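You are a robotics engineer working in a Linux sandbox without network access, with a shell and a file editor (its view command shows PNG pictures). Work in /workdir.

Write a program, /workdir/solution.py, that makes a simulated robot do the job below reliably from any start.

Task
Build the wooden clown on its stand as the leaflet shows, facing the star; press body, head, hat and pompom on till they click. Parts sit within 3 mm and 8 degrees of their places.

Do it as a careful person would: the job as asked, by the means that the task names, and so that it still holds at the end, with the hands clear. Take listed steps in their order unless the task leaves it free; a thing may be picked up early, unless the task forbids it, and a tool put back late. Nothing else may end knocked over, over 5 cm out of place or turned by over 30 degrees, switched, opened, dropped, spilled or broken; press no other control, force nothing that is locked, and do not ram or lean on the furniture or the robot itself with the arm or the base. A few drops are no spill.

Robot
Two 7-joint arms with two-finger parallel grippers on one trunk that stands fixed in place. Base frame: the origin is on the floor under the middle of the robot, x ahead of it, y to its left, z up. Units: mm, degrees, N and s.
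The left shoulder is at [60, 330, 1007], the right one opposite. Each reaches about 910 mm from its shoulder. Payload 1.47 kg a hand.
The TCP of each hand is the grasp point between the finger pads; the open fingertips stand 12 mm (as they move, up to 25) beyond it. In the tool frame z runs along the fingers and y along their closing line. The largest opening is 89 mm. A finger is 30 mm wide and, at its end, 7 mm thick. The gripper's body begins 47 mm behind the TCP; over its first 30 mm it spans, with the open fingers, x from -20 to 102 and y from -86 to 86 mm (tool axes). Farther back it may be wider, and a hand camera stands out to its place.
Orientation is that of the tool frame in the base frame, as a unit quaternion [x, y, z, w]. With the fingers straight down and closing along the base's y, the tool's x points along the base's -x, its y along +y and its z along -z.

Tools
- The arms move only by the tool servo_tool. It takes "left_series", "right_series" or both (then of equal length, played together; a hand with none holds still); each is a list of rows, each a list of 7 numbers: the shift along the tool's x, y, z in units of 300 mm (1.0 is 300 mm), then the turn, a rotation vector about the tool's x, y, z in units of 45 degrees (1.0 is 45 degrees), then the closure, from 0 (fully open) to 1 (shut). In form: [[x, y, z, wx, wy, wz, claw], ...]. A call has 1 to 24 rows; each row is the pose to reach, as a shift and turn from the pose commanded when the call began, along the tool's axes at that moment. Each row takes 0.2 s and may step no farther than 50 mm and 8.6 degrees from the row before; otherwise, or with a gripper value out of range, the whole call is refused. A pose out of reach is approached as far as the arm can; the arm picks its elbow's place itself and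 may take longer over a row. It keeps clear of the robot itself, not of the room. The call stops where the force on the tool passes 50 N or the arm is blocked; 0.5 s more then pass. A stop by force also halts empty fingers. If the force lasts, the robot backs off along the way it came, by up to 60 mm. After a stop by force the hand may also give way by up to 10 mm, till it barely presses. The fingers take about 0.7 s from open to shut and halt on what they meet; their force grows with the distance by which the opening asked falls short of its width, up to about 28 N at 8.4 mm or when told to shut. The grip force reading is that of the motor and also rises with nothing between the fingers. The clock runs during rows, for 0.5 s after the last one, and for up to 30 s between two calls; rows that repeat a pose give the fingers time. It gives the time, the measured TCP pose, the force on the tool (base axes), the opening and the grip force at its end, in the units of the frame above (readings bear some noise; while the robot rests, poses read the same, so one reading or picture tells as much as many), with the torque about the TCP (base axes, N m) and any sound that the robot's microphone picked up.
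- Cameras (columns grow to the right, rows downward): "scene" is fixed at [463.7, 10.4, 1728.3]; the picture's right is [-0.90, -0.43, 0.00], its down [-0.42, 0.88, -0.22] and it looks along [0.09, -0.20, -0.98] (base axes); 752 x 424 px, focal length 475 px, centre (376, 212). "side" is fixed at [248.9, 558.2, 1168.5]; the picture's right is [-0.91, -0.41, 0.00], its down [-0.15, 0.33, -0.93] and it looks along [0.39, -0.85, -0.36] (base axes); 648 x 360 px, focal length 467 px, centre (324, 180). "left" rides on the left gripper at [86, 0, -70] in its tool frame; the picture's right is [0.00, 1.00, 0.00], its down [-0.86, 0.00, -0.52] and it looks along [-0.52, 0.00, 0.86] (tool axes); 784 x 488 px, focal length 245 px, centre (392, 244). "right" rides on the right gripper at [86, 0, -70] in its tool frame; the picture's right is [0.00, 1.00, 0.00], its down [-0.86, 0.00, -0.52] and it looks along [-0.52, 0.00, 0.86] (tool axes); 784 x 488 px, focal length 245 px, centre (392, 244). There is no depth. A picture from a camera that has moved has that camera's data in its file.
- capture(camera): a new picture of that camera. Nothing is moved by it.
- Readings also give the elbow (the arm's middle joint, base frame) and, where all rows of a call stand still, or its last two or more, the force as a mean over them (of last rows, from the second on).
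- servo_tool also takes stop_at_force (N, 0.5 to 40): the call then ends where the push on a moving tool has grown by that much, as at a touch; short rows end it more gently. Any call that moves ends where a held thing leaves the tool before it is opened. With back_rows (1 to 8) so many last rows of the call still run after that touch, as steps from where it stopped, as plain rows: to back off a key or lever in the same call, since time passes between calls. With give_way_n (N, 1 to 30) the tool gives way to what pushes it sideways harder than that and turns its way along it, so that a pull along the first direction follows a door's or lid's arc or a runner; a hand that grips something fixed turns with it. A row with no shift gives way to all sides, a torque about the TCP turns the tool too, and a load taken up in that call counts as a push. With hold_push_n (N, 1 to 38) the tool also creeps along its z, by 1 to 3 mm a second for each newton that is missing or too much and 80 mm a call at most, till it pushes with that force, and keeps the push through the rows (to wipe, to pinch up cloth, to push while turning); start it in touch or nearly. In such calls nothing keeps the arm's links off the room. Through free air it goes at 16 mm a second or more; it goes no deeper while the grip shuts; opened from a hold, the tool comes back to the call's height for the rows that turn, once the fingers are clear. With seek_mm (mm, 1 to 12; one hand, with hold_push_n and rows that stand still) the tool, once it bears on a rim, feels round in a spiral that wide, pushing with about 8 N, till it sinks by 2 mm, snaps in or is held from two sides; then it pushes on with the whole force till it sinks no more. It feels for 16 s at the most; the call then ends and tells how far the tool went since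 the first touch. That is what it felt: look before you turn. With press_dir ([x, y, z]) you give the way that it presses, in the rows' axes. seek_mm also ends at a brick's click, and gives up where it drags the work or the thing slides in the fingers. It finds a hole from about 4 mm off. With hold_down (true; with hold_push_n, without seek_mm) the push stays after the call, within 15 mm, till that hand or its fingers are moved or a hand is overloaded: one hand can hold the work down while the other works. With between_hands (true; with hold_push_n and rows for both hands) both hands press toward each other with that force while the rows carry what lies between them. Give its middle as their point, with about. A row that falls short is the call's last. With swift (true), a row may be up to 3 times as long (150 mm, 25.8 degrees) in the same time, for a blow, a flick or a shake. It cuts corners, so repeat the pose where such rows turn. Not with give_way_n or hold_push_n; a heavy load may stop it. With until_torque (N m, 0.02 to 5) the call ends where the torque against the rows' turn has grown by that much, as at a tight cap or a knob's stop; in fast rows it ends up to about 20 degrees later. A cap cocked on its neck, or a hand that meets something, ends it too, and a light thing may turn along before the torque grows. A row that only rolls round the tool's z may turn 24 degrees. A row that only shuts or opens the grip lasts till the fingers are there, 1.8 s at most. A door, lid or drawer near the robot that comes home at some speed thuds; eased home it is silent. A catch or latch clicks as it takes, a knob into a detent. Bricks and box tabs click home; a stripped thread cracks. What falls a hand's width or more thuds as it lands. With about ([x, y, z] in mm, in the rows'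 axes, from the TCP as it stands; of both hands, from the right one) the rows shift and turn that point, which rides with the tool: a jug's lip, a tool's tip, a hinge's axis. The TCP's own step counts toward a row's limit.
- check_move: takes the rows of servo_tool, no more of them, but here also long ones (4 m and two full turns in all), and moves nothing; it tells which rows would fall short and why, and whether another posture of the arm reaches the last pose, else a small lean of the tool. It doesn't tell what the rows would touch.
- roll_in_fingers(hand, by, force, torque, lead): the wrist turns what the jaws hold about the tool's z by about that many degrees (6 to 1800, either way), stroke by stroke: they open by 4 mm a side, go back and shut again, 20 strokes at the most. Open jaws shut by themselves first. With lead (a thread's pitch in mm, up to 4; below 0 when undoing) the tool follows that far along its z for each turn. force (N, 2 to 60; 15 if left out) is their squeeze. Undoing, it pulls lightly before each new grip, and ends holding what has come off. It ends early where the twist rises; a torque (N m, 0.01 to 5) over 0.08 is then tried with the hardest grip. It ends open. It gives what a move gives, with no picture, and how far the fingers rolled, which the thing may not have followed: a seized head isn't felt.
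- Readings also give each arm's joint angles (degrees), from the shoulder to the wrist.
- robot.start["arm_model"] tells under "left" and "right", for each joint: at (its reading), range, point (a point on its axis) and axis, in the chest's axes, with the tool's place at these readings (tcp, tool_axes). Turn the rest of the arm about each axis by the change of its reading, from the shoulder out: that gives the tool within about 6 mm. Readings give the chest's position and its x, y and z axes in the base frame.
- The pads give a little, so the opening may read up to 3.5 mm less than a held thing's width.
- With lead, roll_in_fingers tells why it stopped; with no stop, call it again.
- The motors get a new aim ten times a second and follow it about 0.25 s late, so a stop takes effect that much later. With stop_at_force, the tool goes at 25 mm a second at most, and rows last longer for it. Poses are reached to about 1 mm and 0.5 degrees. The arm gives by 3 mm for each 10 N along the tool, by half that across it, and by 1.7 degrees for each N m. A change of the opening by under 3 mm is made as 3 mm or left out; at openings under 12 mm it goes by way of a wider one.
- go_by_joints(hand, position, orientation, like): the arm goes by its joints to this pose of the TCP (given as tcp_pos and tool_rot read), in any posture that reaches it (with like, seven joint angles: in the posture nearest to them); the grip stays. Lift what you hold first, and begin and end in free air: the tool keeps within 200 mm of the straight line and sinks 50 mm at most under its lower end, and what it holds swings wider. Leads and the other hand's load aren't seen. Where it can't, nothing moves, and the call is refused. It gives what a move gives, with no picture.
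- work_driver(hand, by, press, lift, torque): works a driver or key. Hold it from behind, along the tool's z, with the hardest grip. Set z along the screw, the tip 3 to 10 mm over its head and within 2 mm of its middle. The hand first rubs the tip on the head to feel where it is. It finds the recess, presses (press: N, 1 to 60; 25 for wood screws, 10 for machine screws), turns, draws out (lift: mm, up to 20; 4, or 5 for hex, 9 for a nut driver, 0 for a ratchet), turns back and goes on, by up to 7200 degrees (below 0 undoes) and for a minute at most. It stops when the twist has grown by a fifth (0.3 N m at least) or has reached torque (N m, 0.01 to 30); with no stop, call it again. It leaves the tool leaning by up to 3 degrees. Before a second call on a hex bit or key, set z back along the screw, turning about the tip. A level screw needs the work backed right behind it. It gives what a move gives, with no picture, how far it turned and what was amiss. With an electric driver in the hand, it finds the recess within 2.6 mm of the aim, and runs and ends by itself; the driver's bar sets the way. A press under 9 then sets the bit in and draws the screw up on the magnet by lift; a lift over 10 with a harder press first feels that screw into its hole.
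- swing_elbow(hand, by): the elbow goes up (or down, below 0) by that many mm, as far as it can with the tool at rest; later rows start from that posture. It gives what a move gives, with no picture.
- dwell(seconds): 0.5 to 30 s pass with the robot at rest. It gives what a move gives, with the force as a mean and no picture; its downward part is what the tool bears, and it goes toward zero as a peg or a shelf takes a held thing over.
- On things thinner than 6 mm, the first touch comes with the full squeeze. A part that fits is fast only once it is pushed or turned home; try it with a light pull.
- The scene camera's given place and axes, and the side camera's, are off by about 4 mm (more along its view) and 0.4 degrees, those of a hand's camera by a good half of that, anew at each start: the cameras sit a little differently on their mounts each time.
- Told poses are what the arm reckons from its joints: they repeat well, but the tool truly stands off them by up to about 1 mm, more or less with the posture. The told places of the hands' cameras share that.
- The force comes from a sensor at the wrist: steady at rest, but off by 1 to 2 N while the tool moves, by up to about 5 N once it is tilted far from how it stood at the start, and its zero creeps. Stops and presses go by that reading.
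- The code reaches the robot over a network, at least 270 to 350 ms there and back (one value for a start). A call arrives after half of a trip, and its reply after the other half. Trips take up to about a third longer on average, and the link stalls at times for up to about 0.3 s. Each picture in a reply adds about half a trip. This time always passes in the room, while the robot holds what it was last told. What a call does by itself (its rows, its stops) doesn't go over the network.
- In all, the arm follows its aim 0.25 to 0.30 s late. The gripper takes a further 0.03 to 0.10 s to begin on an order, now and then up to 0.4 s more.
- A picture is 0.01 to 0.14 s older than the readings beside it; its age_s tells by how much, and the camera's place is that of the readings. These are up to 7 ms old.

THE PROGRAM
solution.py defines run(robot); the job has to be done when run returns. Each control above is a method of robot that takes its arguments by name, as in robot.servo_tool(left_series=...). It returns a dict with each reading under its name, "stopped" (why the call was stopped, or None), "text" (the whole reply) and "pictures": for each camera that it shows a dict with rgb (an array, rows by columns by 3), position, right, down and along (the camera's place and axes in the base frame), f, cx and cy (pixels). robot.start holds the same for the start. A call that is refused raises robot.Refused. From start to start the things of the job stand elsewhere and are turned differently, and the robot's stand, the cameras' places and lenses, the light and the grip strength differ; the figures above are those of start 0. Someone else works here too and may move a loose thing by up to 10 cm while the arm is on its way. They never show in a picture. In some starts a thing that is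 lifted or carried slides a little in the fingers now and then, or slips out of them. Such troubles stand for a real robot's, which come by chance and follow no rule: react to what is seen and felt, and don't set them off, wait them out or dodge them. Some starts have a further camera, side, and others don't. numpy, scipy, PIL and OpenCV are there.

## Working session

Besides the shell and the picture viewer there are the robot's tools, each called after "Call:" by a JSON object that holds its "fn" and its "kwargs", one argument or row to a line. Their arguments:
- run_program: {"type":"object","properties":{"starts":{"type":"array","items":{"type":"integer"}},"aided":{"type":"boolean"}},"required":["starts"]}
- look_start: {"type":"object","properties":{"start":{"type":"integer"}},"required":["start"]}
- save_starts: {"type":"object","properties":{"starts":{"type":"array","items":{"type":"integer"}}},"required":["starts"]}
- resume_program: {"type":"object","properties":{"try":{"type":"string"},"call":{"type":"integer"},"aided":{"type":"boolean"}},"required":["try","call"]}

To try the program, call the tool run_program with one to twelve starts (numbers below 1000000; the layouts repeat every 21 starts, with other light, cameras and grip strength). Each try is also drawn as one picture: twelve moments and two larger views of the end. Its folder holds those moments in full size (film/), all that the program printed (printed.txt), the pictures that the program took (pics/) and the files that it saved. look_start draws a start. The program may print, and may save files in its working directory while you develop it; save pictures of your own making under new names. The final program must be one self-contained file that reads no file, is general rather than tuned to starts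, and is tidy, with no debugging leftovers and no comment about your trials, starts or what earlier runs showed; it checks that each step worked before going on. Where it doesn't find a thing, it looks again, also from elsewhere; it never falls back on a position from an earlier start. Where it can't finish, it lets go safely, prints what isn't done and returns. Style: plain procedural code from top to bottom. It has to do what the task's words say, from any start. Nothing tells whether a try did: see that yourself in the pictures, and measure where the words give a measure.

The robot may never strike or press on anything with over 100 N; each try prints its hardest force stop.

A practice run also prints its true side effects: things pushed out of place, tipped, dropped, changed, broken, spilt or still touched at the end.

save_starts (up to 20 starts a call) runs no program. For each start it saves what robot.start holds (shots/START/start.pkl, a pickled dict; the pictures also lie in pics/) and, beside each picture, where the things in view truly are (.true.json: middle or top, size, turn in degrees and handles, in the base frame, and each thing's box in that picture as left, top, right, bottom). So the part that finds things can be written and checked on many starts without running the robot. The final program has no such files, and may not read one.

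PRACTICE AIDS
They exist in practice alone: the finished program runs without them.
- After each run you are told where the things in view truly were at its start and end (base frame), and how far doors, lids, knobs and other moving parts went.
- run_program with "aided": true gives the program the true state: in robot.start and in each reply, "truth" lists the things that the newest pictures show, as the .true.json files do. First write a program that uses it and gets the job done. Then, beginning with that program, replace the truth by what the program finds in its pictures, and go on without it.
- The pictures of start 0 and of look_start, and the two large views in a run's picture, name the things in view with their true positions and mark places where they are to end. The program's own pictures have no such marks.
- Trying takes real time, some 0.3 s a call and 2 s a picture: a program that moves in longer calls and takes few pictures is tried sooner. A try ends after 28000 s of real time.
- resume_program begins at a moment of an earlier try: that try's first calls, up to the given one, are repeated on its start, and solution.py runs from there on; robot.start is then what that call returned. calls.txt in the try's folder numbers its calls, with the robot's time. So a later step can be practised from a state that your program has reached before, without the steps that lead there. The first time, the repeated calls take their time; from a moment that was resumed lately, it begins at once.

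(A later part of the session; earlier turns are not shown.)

View /tmp/a.png

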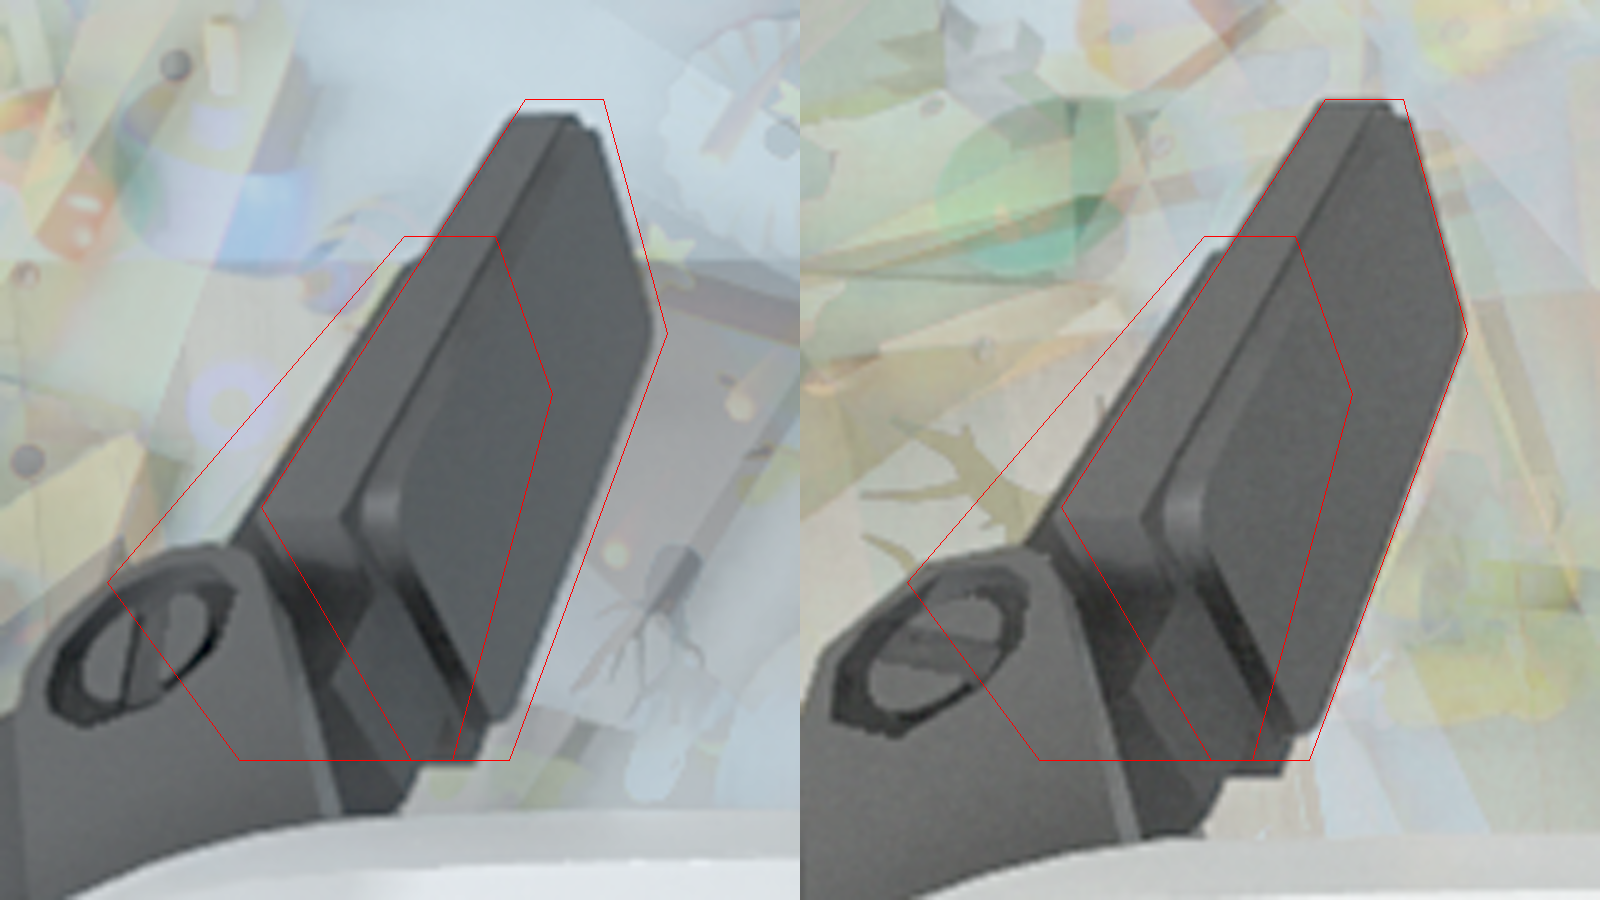

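```bash
cd /workdir; ls; wc -l src/*.py; cat build.py; cat src/a_head.py src/a_log.py
```

```text
ba_dev.py
build.py
crops.py
dev.py
e1.py
e2.py
e3.py
e4.py
e5.py
geo.py
kin.py
lib0.py
lib1.py
mont.py
pics
runs
shots
show_truth.py
solution.py
src
start0
x_survey.py
   85 src/a_head.py
   16 src/a_log.py
  168 src/b_shapes.py
  248 src/c_vision.py
  308 src/d_arms.py
  115 src/e_survey.py
  940 total
import sys,glob
final='final' in sys.argv
extra=[a for a in sys.argv[1:] if a.endswith('.py')]
parts=[]
for m in sorted(glob.glob('/workdir/src/*.py'))+extra:
    L=open(m).read().split('\n')
    if final: L=[l for l in L if not l.rstrip().endswith('# DEV')]
    t='\n'.join(L).strip('\n')
    if t: parts.append(t)
open('/workdir/solution.py','w').write('\n\n\n'.join(parts)+'\n')
compile(open('/workdir/solution.py').read(),'solution.py','exec')
print(sum(p.count('\n')+3 for p in parts),'lines')
"""Builds the wooden clown on its stand.

The hand cameras survey the table and calibrate themselves, and a model of every part is fitted
to the pictures.  Each part is then picked up, passed to the other hand or set down again where
the first grip does not suit its place, lined up over its peg while the free hand watches,
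lowered by feel, pressed home if it clicks, and checked.

Units are mm, degrees and N.  A pose is a 4 x 4 matrix in the base frame.
"""
import cv2
import numpy as np
from scipy.optimize import least_squares
from scipy.spatial import ConvexHull
from scipy.spatial.transform import Rotation

HANDS = ('right', 'left')
OTHER = {'right': 'left', 'left': 'right'}
FULL_OPENING = 88.9
UP = np.array([0.0, 0.0, 1.0])
RNG = np.random.default_rng(0)

LINK = {}      # the robot and the time of its last reply
ARMS = {}      # for each hand: its kinematic chain, its readings, its camera and what it holds
ROOM = {}      # table, wall, leaflet and clutter, as surveyed
THINGS = []    # the stand, the rack and the parts, as last seen


# ---------------------------------------------------------------- poses

def frame(position=(0, 0, 0), rotation=np.eye(3)):
    """A pose, or an array of poses, from positions and rotation matrices."""
    position, rotation = np.asarray(position, float), np.asarray(rotation, float)
    pose = np.zeros(np.broadcast_shapes(position.shape[:-1], rotation.shape[:-2]) + (4, 4))
    pose[..., :3, :3], pose[..., :3, 3], pose[..., 3, 3] = rotation, position, 1
    return pose


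def turn(axes, *angles):
    """Rotation matrices for successive turns about the moving axes, as in turn('ZY', 90, 45)."""
    angles = np.stack(np.broadcast_arrays(*angles), -1)
    matrices = Rotation.from_euler(axes, angles.reshape(-1, len(axes)), degrees=True).as_matrix()
    return matrices.reshape(angles.shape[:-1] + (3, 3))


def from_vector(vector):
    return Rotation.from_rotvec(vector, degrees=True).as_matrix()


def to_vector(rotation):
    return Rotation.from_matrix(rotation).as_rotvec(degrees=True)


def invert(pose):
    back = np.swapaxes(pose[..., :3, :3], -1, -2)
    return frame(-(back @ pose[..., :3, 3:])[..., 0], back)


def apply(pose, points):
    """Points (n x 3) carried by a pose, or by each of several poses."""
    return points @ np.swapaxes(pose[..., :3, :3], -1, -2) + pose[..., None, :3, 3]


def shifted(pose, shift):
    return frame(pose[..., :3, 3] + shift, pose[..., :3, :3])


def length(vectors):
    return np.sqrt((np.asarray(vectors) ** 2).sum(-1))


def unit(vectors):
    return vectors / (length(vectors)[..., None] + 1e-12)


def angle_between(a, b):
    return np.degrees(np.arccos(np.clip((unit(a) * unit(b)).sum(-1), -1, 1)))


def heading(vector):
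    return np.degrees(np.arctan2(vector[..., 1], vector[..., 0]))


def aim(azimuth, tilt, roll=0.0):
    """Tool axes with the fingers tilted from straight down towards an azimuth; camera uppermost at no roll."""
    return turn('ZY', azimuth, -np.asarray(tilt)) @ np.diag([1.0, -1.0, -1.0]) @ turn('Z', roll)
import json, time, pickle  # DEV
from PIL import Image  # DEV
np.set_printoptions(precision=1, suppress=True, linewidth=220)  # DEV
DEV = dict(count=0, tag='', t0=time.time())  # DEV
def log(*words): print('[%.0f|%.0f]' % (LINK.get('time', 0), time.process_time()), *words, flush=True, file=DEV.get('out') or DEV.setdefault('out', open('log.txt', 'w')))  # DEV
def remarks(reply): return ' | '.join(l for l in reply['text'].split('\n') if not l.startswith(('left_', 'right_', 'chest', 'time', 'truth')))[:400]  # DEV
def keep(picture, shot):  # DEV
    DEV['count'] += 1  # DEV
    picture['name'] = name = 'p%03d' % DEV['count']  # DEV
    if LINK.get('mock'): return  # DEV
    Image.fromarray(picture['raw']).save(name + '.png', compress_level=1)  # DEV
    state = dict(hand=picture['hand'], told=picture['told'], pose=picture['pose'], f=picture['f'], centre=picture['centre'], truth=shot.get('truth'), tag=DEV['tag'], time=LINK['time'],  # DEV
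                 arms={h: {k: ARMS[h].get(k) for k in ('pose', 'opening', 'joints', 'mount', 'table', 'grip')} for h in HANDS},  # DEV
                 things=[{k: v for k, v in t.items() if k in ('kind', 'pose', 'name', 'placed')} for t in THINGS], top=ROOM['top'])  # DEV
    pickle.dump(state, open(name + '.pkl', 'wb'))  # DEV
    log('picture', name, picture['hand'], DEV['tag'])  # DEV
```

```bash
cd /workdir; cat src/b_shapes.py
```

```text
# ---------------------------------------------------------------- shapes

TABLE, WHITE, DARK, RED, BLUE, YELLOW, WOOD, GREEN = range(8)
HOLE = ()
MODELS = {}


def solid(colours, corners, weight=1.0):
    """A convex piece of a model.  Its outline counts in a fit with the given weight."""
    corners = np.asarray(corners, float)
    hull = ConvexHull(corners)
    middle = (corners.min(0) + corners.max(0)) / 2
    return dict(colours=colours, corners=corners, weight=weight, faces=corners[hull.simplices],
                normals=hull.equations[:, :3], planes=np.unique(hull.equations.round(5), axis=0),
                middle=middle, radius=length(corners - middle).max())


def lathe(colours, rings, at=(0, 0, 0), axis='z', weight=1.0, depth=1.0, boxy=2.0):
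    """A turned piece from (radius, height) rings; depth and boxy flatten and square its section."""
    count = 32 if max(r for r, _ in rings) > 9 else 16
    angles = np.arange(count) * 2 * np.pi / count
    section = np.stack([np.cos(angles), np.sin(angles)], 1)
    section = np.sign(section) * np.abs(section) ** (2 / boxy) * [1, depth]
    corners = np.concatenate([np.c_[section * r, np.full(count, z)] for r, z in rings])
    order = {'z': [0, 1, 2], 'x': [2, 0, 1], 'y': [1, 2, 0]}[axis]
    piece = solid(colours, corners[:, order] + at, weight)
    piece['spec'] = (rings, at, axis, count, section, order)  # DEV
    return piece


def ball(colours, radius, at, weight=1.0, stretch=1.0, axis='z'):
    angles = np.radians(np.linspace(-80, 80, 7))
    return lathe(colours, [(radius * np.cos(a), stretch * radius * np.sin(a)) for a in angles], at, axis, weight)


def peg(radius, low, high, at=(0, 0, 0)):
    """A wooden pin with a chamfered end at high."""
    chamfer = np.sign(high - low)
    return lathe((WOOD,), [(radius, low), (radius, high - chamfer), (radius - 1, high)], at, weight=2.0)


def hole(radius, at, weight=2.0):
    return lathe(HOLE, [(radius, -0.15), (radius, 0.15)], at, weight=weight)


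def block(colours, low, high, weight=1.0):
    """A piece between two rectangles, each given as (x0, x1, y0, y1, z)."""
    return solid(colours, [(x, y, s[4]) for s in (low, high) for x in s[:2] for y in s[2:4]], weight)


def bands(rings):
    """Blue and yellow stripes between successive lists of rings."""
    return [lathe(((BLUE,), (YELLOW,))[i % 2], band, weight=0.7) for i, band in enumerate(rings)]


def pleated(radius):
    return [lathe((WHITE, BLUE), [(radius, 0.5), (radius, 7.5), (4, 8), (4, 0)]),
            hole(3.7, (0, 0, 8), 4.0), hole(3.7, (0, 0, 0), 4.0)]


def part_pieces():
    """Every part has its origin where it is seated, z up and its front towards -y."""
    return dict(
        stand=[block((DARK,), (-56, 56, -42, 42, 0), (-56, 56, -42, 42, 14), 0.5),
               peg(3.2, 14, 74, (-15, 0, 0)), peg(3.2, 14, 74, (15, 0, 0)),
               lathe((YELLOW,), [(5.2, 14), (5.2, 14.3)], (0, -33, 0), weight=0.3), hole(2.8, (42, 28, 14), 0.5)],
        rack=[block((WOOD,), (-100, 100, -20, 20, 0), (-100, 100, -20, 20, 16))],
        shoe=[lathe((RED,), [(10, 0), (10, 12.3), (9.3, 13)]),
              lathe((RED,), [(10.5, 0), (11.5, 3), (11, 7), (8.5, 10.5), (4, 12.7)], (0, -19.5, 0)),
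              block((RED,), (-9, 9, -19, 0, 0), (-9, 9, -19, 0, 6)), hole(3.8, (0, 0, 13)), hole(3.8, (0, 0, 0))],
        frill=pleated(12.9),
        bead=bands([[(9, 0), (11, 3.4)], [(11, 3.4), (12.4, 6.9)], [(12.4, 6.9), (12.9, 10.3)],
                    [(12.9, 10.3), (12.9, 13.7)], [(12.9, 13.7), (12.4, 17.1)], [(12.4, 17.1), (11, 20.6)],
                    [(11, 20.6), (9, 24)]]) + [hole(3.8, (0, 0, 24)), hole(3.8, (0, 0, 0))],
        body=[lathe((BLUE,), [(25, 0), (27.5, 3), (28.5, 14), (28, 30), (26, 44), (25, 47)], depth=0.62, boxy=2.6),
              lathe((BLUE,), [(8, 47), (7.5, 60)]), peg(3.2, 60, 76)]
        + [ball((YELLOW,), 3.6, (0, -17.5, z), 0.5) for z in (10, 24, 38)]
        + [hole(3.6, (x, 0, 0)) for x in (-15, 15)] + [hole(3.0, (x, 0, 47)) for x in (-21, 21)],
        arm=[ball((YELLOW,), 8, (0, 0, 7.5)),
             lathe((YELLOW,), [(5.5, 5), (6.8, 12), (7, 20), (6, 28)], (0, 0, 7.5), 'x'),
             lathe((WHITE,), [(7, 28), (7, 31)], (0, 0, 7.5), 'x'),
             ball((WHITE,), 5.2, (37.5, 0, 7.5), stretch=1.25, axis='x'), ball((WHITE,), 2.3, (35, 0, 13)),
             peg(2.8, 0, -9)],
        ruff=pleated(26.4),
        head=[lathe((WHITE,), [(23 * np.cos(a), 21.5 + 23 * np.sin(a)) for a in np.radians(np.linspace(-69, 69, 13))]),
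              ball((RED,), 4.8, (0, -24, 20), 2.0), peg(2.7, 43, 60), hole(3.7, (0, 0, 0))],
        hair=[lathe((RED,), [(23, 0.5), (23, 4), (17, 6.5), (4, 8), (4, 0)], weight=0.5),
              hole(3.6, (0, 0, 8), 5.0), hole(3.6, (0, 0, 0), 5.0)],
        hat=bands([[(14.2, 0), (14.2, 6)], [(14.2, 6), (13.8, 8), (12.3, 11)], [(12.3, 11), (9.8, 16)],
                   [(9.8, 16), (7.4, 21)], [(7.4, 21), (5, 26)]]) + [peg(2.2, 26, 33), hole(3.2, (0, 0, 0))],
        pompom=[lathe((WHITE,), [(7, 0), (9.5, 4), (10, 8), (9, 13), (4, 17.5)]), hole(2.6, (0, 0, 0))],
        balloon=[lathe((GREEN,), [(3, 80), (9, 87), (12.5, 95), (13.3, 101), (12, 108), (8, 113), (3, 115)]),
                 peg(2.2, 80, 0)])


def surface(pieces, spacing):
    """Points over the outside of some pieces, with their normals and the index of their piece."""
    rng = np.random.default_rng(0)
    found = []
    for index, piece in enumerate(pieces):
        faces = piece['faces']
        areas = length(np.cross(faces[:, 1] - faces[:, 0], faces[:, 2] - faces[:, 0])) / 2
        count = int(np.ceil(areas.sum() / spacing ** 2))
        face = np.searchsorted(np.cumsum(areas), (np.arange(count) + 0.5) / count * areas.sum())
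        points = (rng.dirichlet([1, 1, 1], count)[:, :, None] * faces[face]).sum(1)
        normals = piece['normals'][face]
        outside = distance_to(pieces[:index] + pieces[index + 1:], points + 0.1 * normals) > 0
        found.append((points[outside], normals[outside], np.full(outside.sum(), index)))
    return [np.concatenate(column) for column in zip(*found)]


def distance_to(pieces, points):
    """How far points (... x 3) are from the nearest piece, at least; below zero inside."""
    nearest = np.full(points.shape[:-1], np.inf, np.float32)
    flat = points.reshape(-1, 3).T.astype(np.float32)
    for piece in pieces:
        planes = piece['planes'].astype(np.float32)
        nearest = np.minimum(nearest, (planes[:, :3] @ flat + planes[:, 3:]).max(0).reshape(nearest.shape))
    return nearest


def thin_out(points, spacing):
    """The indices of one point in each cell of a grid."""
    cells = np.floor(points / spacing).astype(np.int64) @ [1, 1 << 20, 1 << 40]
    return np.unique(cells, return_index=True)[1]


def build_models():
    for kind, pieces in part_pieces().items():
        points, normals, owner = surface(pieces, 0.8)
        corners = np.concatenate([piece['corners'] for piece in pieces])
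        middle = (corners.min(0) + corners.max(0)) / 2
        probes, areas = [], []
        for index, piece in enumerate(pieces):
            own = np.flatnonzero(owner == index)
            if piece['colours'] and len(own):
                chosen = own[thin_out(points[own], np.sqrt(len(own)) ** 0.6 * 0.55)]
                probes += list(chosen)
                areas += [len(own) * 0.64 / len(chosen)] * len(chosen)
        MODELS[kind] = dict(pieces=pieces, middle=middle, radius=length(corners - middle).max(),
                            hull=corners[ConvexHull(corners).vertices], points=points[thin_out(points, 2.2)],
                            probes=points[probes], normals=normals[probes], areas=np.array(areas),
                            colours=np.array([pieces[i]['colours'][0] for i in owner[probes]]))


def fingertip(opening):
    """How far the fingertips stand beyond the TCP; they swing forward as they shut."""
    return np.sqrt(55 ** 2 - (np.asarray(opening) / 2 - 9) ** 2) - 30.04


def hand_pieces(opening):
    """The gripper in the tool frame: the pads first, then the rest of the fingers, body and camera."""
    opening = round(float(opening) * 2) / 2
    if ('hand', opening) not in MODELS:
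        y, z = opening / 2, fingertip(opening)
        finger = [((-15.2, 15.2, y, y + 6.8, z), (-15.5, 15.5, y, y + 7.2, z - 38)),
                  ((-10, 10, y + 6, y + 13.5, z - 11), (-11, 11, y + 2, y + 17, z - 40)),
                  ((-13, 13, y + 1, y + 18, z - 38), (-13, 13, y + 6, y + 34, z - 62)),
                  ((-8, 8, y + 18, y + 42, z - 56), (-8, 8, 30, y + 36, -100)),
                  ((-13, 13, y + 4, y + 18, z - 48), (-13, 13, 12, 28, -76))]
        pieces = [solid((DARK,), block(HOLE, *ends)['corners'] * [1, side, 1]) for ends in finger for side in (1, -1)]
        MODELS['hand', opening] = pieces + [
            block((WHITE,), (-19, 19, -42, 42, -47), (-38, 38, -52, 52, -110)),
            block((WHITE,), (-38, 38, -52, 52, -110), (-42, 42, -42, 42, -160)),
            block((DARK,), (-55, -25, -16, 16, -78), (-55, -25, -16, 16, -125)),
            block((DARK,), (72, 104, -16, 16, -62), (76, 116, -16, 16, -100)),
            block((DARK,), (76, 100, -7, 7, -88), (30, 52, -7, 7, -140))]
    return MODELS['hand', opening]
```

```bash
cd /workdir; cat src/c_vision.py
```

```text
# ---------------------------------------------------------------- pictures and colours

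CAMERA_MOUNT = frame((85.6, 0, -70.4), turn('YZ', -31, 90))
OWN_BODY_ROW = 412     # below this row a hand camera sees its own gripper
COLOUR_LINES = {       # ends of a line in (log red/green, log blue/green) relative to the table, and its width
    TABLE: ((0.0, 0.0), (0.015, -0.015), 0.035), WHITE: ((0.10, -0.05), (0.14, -0.09), 0.04),
    DARK: ((0.08, -0.02), (0.13, -0.07), 0.05), RED: ((0.65, -0.05), (2.4, 0.0), 0.18),
    BLUE: ((-0.22, 0.24), (-1.3, 0.6), 0.11), YELLOW: ((0.2, -0.8), (0.3, -1.9), 0.12),
    WOOD: ((0.25, -0.28), (0.42, -0.62), 0.07), GREEN: ((-0.5, -0.13), (-1.6, -0.25), 0.11)}


def build_colour_table():
    """For every balanced colour, in 64 steps a channel, how likely each colour class is."""
    levels = np.log((np.arange(64) * 4 + 2 + 6.0) / 134)
    red, green, blue = (axis.ravel() for axis in np.meshgrid(levels, levels, levels, indexing='ij'))
    chroma, light = np.stack([red - green, blue - green], 1), (red + green + blue) / 3
    grain = 0.022 * np.exp(-light)
    likely = np.zeros((len(light), len(COLOUR_LINES)))
    for colour, (start, end, width) in COLOUR_LINES.items():
        line = np.subtract(end, start)
        along = np.clip((chroma - start) @ line / (line @ line), 0, 1)
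        off = length(chroma - start - along[:, None] * line) / np.hypot(width, grain)
        likely[:, colour] = (1 + off ** 2 / 6) ** -4
    likely[:, TABLE] /= (1 + np.exp(-(light + 1.1) / 0.1)) * (1 + np.exp((light - 0.3) / 0.04))
    likely[:, WHITE] /= 1 + np.exp(-(light + 0.5) / 0.1)
    likely[:, DARK] /= 1 + np.exp((light + 0.25) / 0.06)
    MODELS['colours'] = (likely / (likely.sum(1, keepdims=True) + 0.003)).astype(np.float32)


def colour_index(rgb):
    steps = np.clip(rgb * 0.25, 0, 63).astype(np.int32)
    return (steps[..., 0] << 12) + (steps[..., 1] << 6) + steps[..., 2]


def project(picture, points):
    """Pixels and depths of points (... x 3) in the base frame."""
    local = (points - picture['pose'][:3, 3]) @ picture['pose'][:3, :3]
    depth = np.maximum(local[..., 2], 1.0)
    return local[..., :2] / depth[..., None] * picture['f'] + picture['centre'], depth


def rays(picture, pixels):
    """The directions of pixels, scaled to unit depth."""
    flat = (pixels - picture['centre']) / picture['f']
    return np.concatenate([flat, np.ones(flat.shape[:-1] + (1,))], -1) @ picture['pose'][:3, :3].T


def within(picture, pixels, border=1):
    size = np.array([picture['raw'].shape[1], OWN_BODY_ROW if picture['hand'] else picture['raw'].shape[0]])
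    return ((pixels >= border) & (pixels < size - border)).all(-1)


def colour_at(picture, points, colours):
    """How likely the picture shows these colours at these points, and whether it shows the points at all."""
    pixels, _ = project(picture, points)
    seen = within(picture, pixels)
    column, row = np.where(seen, pixels[..., 0], 0).astype(int), np.where(seen, pixels[..., 1], 0).astype(int)
    return MODELS['colours'][picture['index'][row, column], colours], seen & picture['clear'][row, column]


def table_colour(pictures):
    """The median colour of what lies low in front of the robot, which is mostly table."""
    x, y = np.meshgrid(np.arange(520, 820, 4.0), np.arange(-450, 200, 4.0))
    spots = np.stack([x.ravel(), y.ravel(), np.full(x.size, ROOM['top'])], 1)
    samples = []
    for picture in pictures:
        pixels = project(picture, spots)[0]
        pixels = pixels[within(picture, pixels)].astype(int)
        samples.append(cv2.blur(picture['raw'], (3, 3))[pixels[:, 1], pixels[:, 0]] + 1.0)
    samples = np.concatenate(samples)
    return np.median(samples / samples[:, 1:2], 0) * np.median(samples[:, 1])


def develop(picture, table):
    """Balances a picture on the table's colour, and marks the pixels that the hands leave clear."""
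    picture['rgb'] = picture['raw'] * (128 / table).astype(np.float32)
    picture['index'] = colour_index(cv2.GaussianBlur(picture['rgb'], (0, 0), 0.7))
    covered = np.zeros(picture['raw'].shape[:2], np.uint8)
    for pieces, pose in picture['hands']:
        for piece in pieces:
            pixels, depth = project(picture, apply(pose, piece['corners']))
            if (depth > 5).all():
                cv2.fillConvexPoly(covered, cv2.convexHull(pixels.astype(np.int32)), 1)
    picture['clear'] = covered == 0


# ---------------------------------------------------------------- fitting models to outlines

def first_hits(origin, directions, bodies):
    """For each ray the depth of the first piece met, and that piece; bodies are (pieces, pose) pairs."""
    depth, met = np.full(len(directions), np.inf), np.full(len(directions), None, object)
    axis = unit(unit(directions).mean(0))
    cone = np.arccos(np.clip((unit(directions) @ axis).min(), -1, 1))
    for pieces, pose in bodies:
        start, way = (origin - pose[:3, 3]) @ pose[:3, :3], directions @ pose[:3, :3]
        offsets = np.array([piece['middle'] for piece in pieces]) - start
        ranges = length(offsets)
        spans = np.arcsin(np.minimum(1, np.array([piece['radius'] for piece in pieces]) / ranges))
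        spans[spans > 1.57] = np.pi
        for i in np.flatnonzero(np.radians(angle_between(offsets, axis @ pose[:3, :3])) < cone + spans):
            near = np.flatnonzero(unit(way) @ offsets[i] >= np.cos(spans[i]) * ranges[i])
            planes = pieces[i]['planes']
            slope = way[near] @ planes[:, :3].T + 1e-12
            cross = -(planes[:, :3] @ start + planes[:, 3]) / slope
            enter = np.where(slope < 0, cross, -np.inf).max(1)
            hit = (enter < np.where(slope > 0, cross, np.inf).min(1)) & (enter > 5) & (enter < depth[near])
            depth[near[hit]], met[near[hit]] = enter[hit], pieces[i]
    return depth, met


def outline(picture, pieces, pose, others, spacing=2.0):
    """The visible stretches of a model's outline at which the colour changes."""
    rows = []
    for piece in pieces:
        pixels, depth = project(picture, apply(pose, piece['corners']))
        if depth.min() < 20 or not piece['weight']:
            continue
        ring = cv2.convexHull(pixels.astype(np.float32), returnPoints=False)[:, 0]
        following = np.roll(ring, -1)
        sides = pixels[following] - pixels[ring]
        run = np.r_[0, np.cumsum(length(sides))]
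        count = int(np.clip(run[-1] / spacing, 10, 90))
        marks = (np.arange(count) + 0.5) / count * run[-1]
        side = np.searchsorted(run, marks) - 1
        share = (marks - run[side]) / length(sides)[side]
        a, b = ring[side], following[side]
        share = share * depth[a] / (share * depth[a] + (1 - share) * depth[b])
        points = piece['corners'][a] + share[:, None] * (piece['corners'][b] - piece['corners'][a])
        rows.append((points, unit(sides[side])[:, ::-1] * [1, -1], np.full(count, piece, object),
                     np.c_[a, b, share],  # DEV
                     ))
    if not rows:
        return None
    points, normals, owner = (np.concatenate([row[i] for row in rows]) for i in range(3))
    pixels, depth = project(picture, apply(pose, points))
    probes = np.concatenate([pixels - 0.5 * normals, pixels + 1.2 * normals])
    reach, met = first_hits(picture['pose'][:3, 3], rays(picture, probes), [(pieces, pose)] + others)
    count = len(points)
    good = within(picture, pixels, 4)
    for i in np.flatnonzero(good):
        beyond = met[count + i]
        hidden = reach[count + i] < depth[i] - 4
        alike = beyond is not None and set(beyond['colours']) & set(owner[i]['colours'])
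        good[i] = met[i] is owner[i] and not hidden and not alike
    if good.sum() < 3:
        return None
    colours = np.zeros((good.sum(), len(COLOUR_LINES)), np.float32)
    for i, piece in enumerate(owner[good]):
        colours[i, list(piece['colours'])] = 1
    return dict(points=points[good], normals=normals[good], pixels=pixels[good], colours=colours,
                owner=owner[good], between=np.concatenate([row[3] for row in rows])[good],  # DEV
                weights=np.array([piece['weight'] for piece in owner[good]]))


def find_edges(picture, line, reach):
    """For each point of an outline: how far out the picture's edge lies, and how well it fits the colours."""
    steps = np.arange(-reach - 3, reach + 3.1, 0.5)
    along = line['normals'][:, ::-1] * [1, -1]
    profile = 0
    for side in (-0.8, 0, 0.8):
        spots = (line['pixels'] + side * along - 0.5)[:, None] + line['normals'][:, None] * steps[:, None]
        profile = profile + cv2.remap(picture['rgb'], spots.astype(np.float32), None, cv2.INTER_LINEAR,
                                      borderMode=cv2.BORDER_REPLICATE) / 3
    own = (MODELS['colours'][colour_index(profile)] * line['colours'][:, None]).sum(2)
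    middle = np.arange(6, len(steps) - 6)
    drop = sum(own[:, middle - k] - own[:, middle + k] for k in (2, 3, 4, 5)) / 4
    drop[line['colours'].sum(1) == 0] = 0.7
    slope = length(profile[:, 4:] + profile[:, 3:-1] - profile[:, 1:-3] - profile[:, :-4]) / 3
    before, peak, after = (slope[:, middle - 2 + k] for k in (-1, 0, 1))
    fitness = (peak >= before) * (peak > after) * peak / (peak + 12) * (0.1 + np.clip(drop, 0, 0.9))
    best = (fitness * np.exp(-0.5 * (steps[middle] / reach) ** 2)).argmax(1)
    pick = np.arange(len(best)), best
    fraction = 0.5 * (before[pick] - after[pick]) / np.minimum(before[pick] - 2 * peak[pick] + after[pick], -1e-6)
    return steps[middle][best] + 0.5 * np.clip(fraction, -1, 1), fitness[pick]


def bodies_in(picture, things):
    return picture['hands'] + [(MODELS[thing['kind']]['pieces'], thing['pose']) for thing in things]


def fit(pictures, things, leeways, around=(), reaches=(6, 4, 3, 2, 2)):
    """Moves the things' poses until their outlines lie on the edges in the pictures.

    A leeway is (axes, shifts, turns): how far a thing may well be from where it is thought to be,
    along and about those axes.  The pictures share what error their own places have.
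    Each thing gets its 'support', the share of its outline that was found.
    """
    first = [thing['pose'].copy() for thing in things]
    size = 6 * len(things) + 3 * len(pictures)
    slips = np.zeros((len(pictures), 3))
    for reach in reaches:
        blocks = []
        for p, picture in enumerate(pictures):
            view = dict(picture, pose=shifted(picture['pose'], slips[p]))
            for t, thing in enumerate(things):
                model = MODELS[thing['kind']]
                others = bodies_in(picture, [other for other in [*things, *around] if other is not thing])
                line = outline(view, model['pieces'], thing['pose'], others)
                if line is None:
                    continue
                offset, fitness = find_edges(view, line, reach)
                points = apply(thing['pose'], line['points'])
                flat = (line['pixels'] - view['centre']) / view['f']
                local = np.c_[line['normals'], -(line['normals'] * flat).sum(1)]
                push = local @ view['pose'][:3, :3].T * (view['f'] / project(view, points)[1])[:, None]
                slopes = np.zeros((len(points), size))
                slopes[:, 6 * t:6 * t + 6] = np.c_[push, np.radians(np.cross(points - centre_of(thing), push))]
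                slopes[:, 6 * len(things) + 3 * p:][:, :3] = -push
                blocks.append((slopes, offset, fitness, line['weights'], np.full(len(points), t)))
        if not blocks:
            for thing in things:
                thing['support'] = 0.0
            return
        slopes, offset, fitness, weights, owner = (np.concatenate(column) for column in zip(*blocks))
        prior, drift = np.zeros((size, size)), np.zeros(size)
        for t, (thing, (axes, shifts, turns)) in enumerate(zip(things, leeways)):
            span = slice(6 * t, 6 * t + 6)
            prior[span, span][:3, :3] = axes / np.square(shifts) @ axes.T
            prior[span, span][3:, 3:] = axes / np.square(turns) @ axes.T
            drift[span] = np.r_[centre_of(thing) - centre_of(dict(thing, pose=first[t])),
                                to_vector(thing['pose'][:3, :3] @ first[t][:3, :3].T)]
        span = np.arange(6 * len(things), size)
        prior[span, span] = np.repeat([picture['doubt'] for picture in pictures], 3) ** -2.0
        drift[span] = slips.ravel()
        step = np.zeros(size)
        for _ in range(4):
            trust = weights * fitness / (1 + ((offset - slopes @ step) / (0.3 * reach)) ** 2)
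            weighted = slopes.T * trust
            step = np.linalg.solve(weighted @ slopes + prior, weighted @ offset - prior @ drift)
        slips += step[span].reshape(-1, 3)
        found = np.minimum(fitness / 0.3, 1) * (np.abs(offset - slopes @ step) < 1.3)
        spread = np.linalg.inv(weighted @ slopes + prior)  # DEV
        for t, thing in enumerate(things):
            thing['pose'] = nudged(thing['kind'], thing['pose'], step[6 * t:6 * t + 6])
            thing['support'] = found[owner == t].sum() / ((owner == t).sum() + 5)
            thing['spread'] = np.sqrt(np.diag(spread)[6 * t:6 * t + 6])  # DEV
            thing['slips'] = slips  # DEV


def centre_of(thing):
    return apply(thing['pose'], MODELS[thing['kind']]['middle'][None])[..., 0, :]


def nudged(kind, poses, steps):
    """Poses shifted by steps[..., :3] and turned about the part's middle by steps[..., 3:]."""
    middle = MODELS[kind]['middle']
    rotation = from_vector(steps[..., 3:]) @ poses[..., :3, :3]
    return frame(poses[..., :3, :3] @ middle + poses[..., :3, 3] + steps[..., :3] - rotation @ middle, rotation)
```

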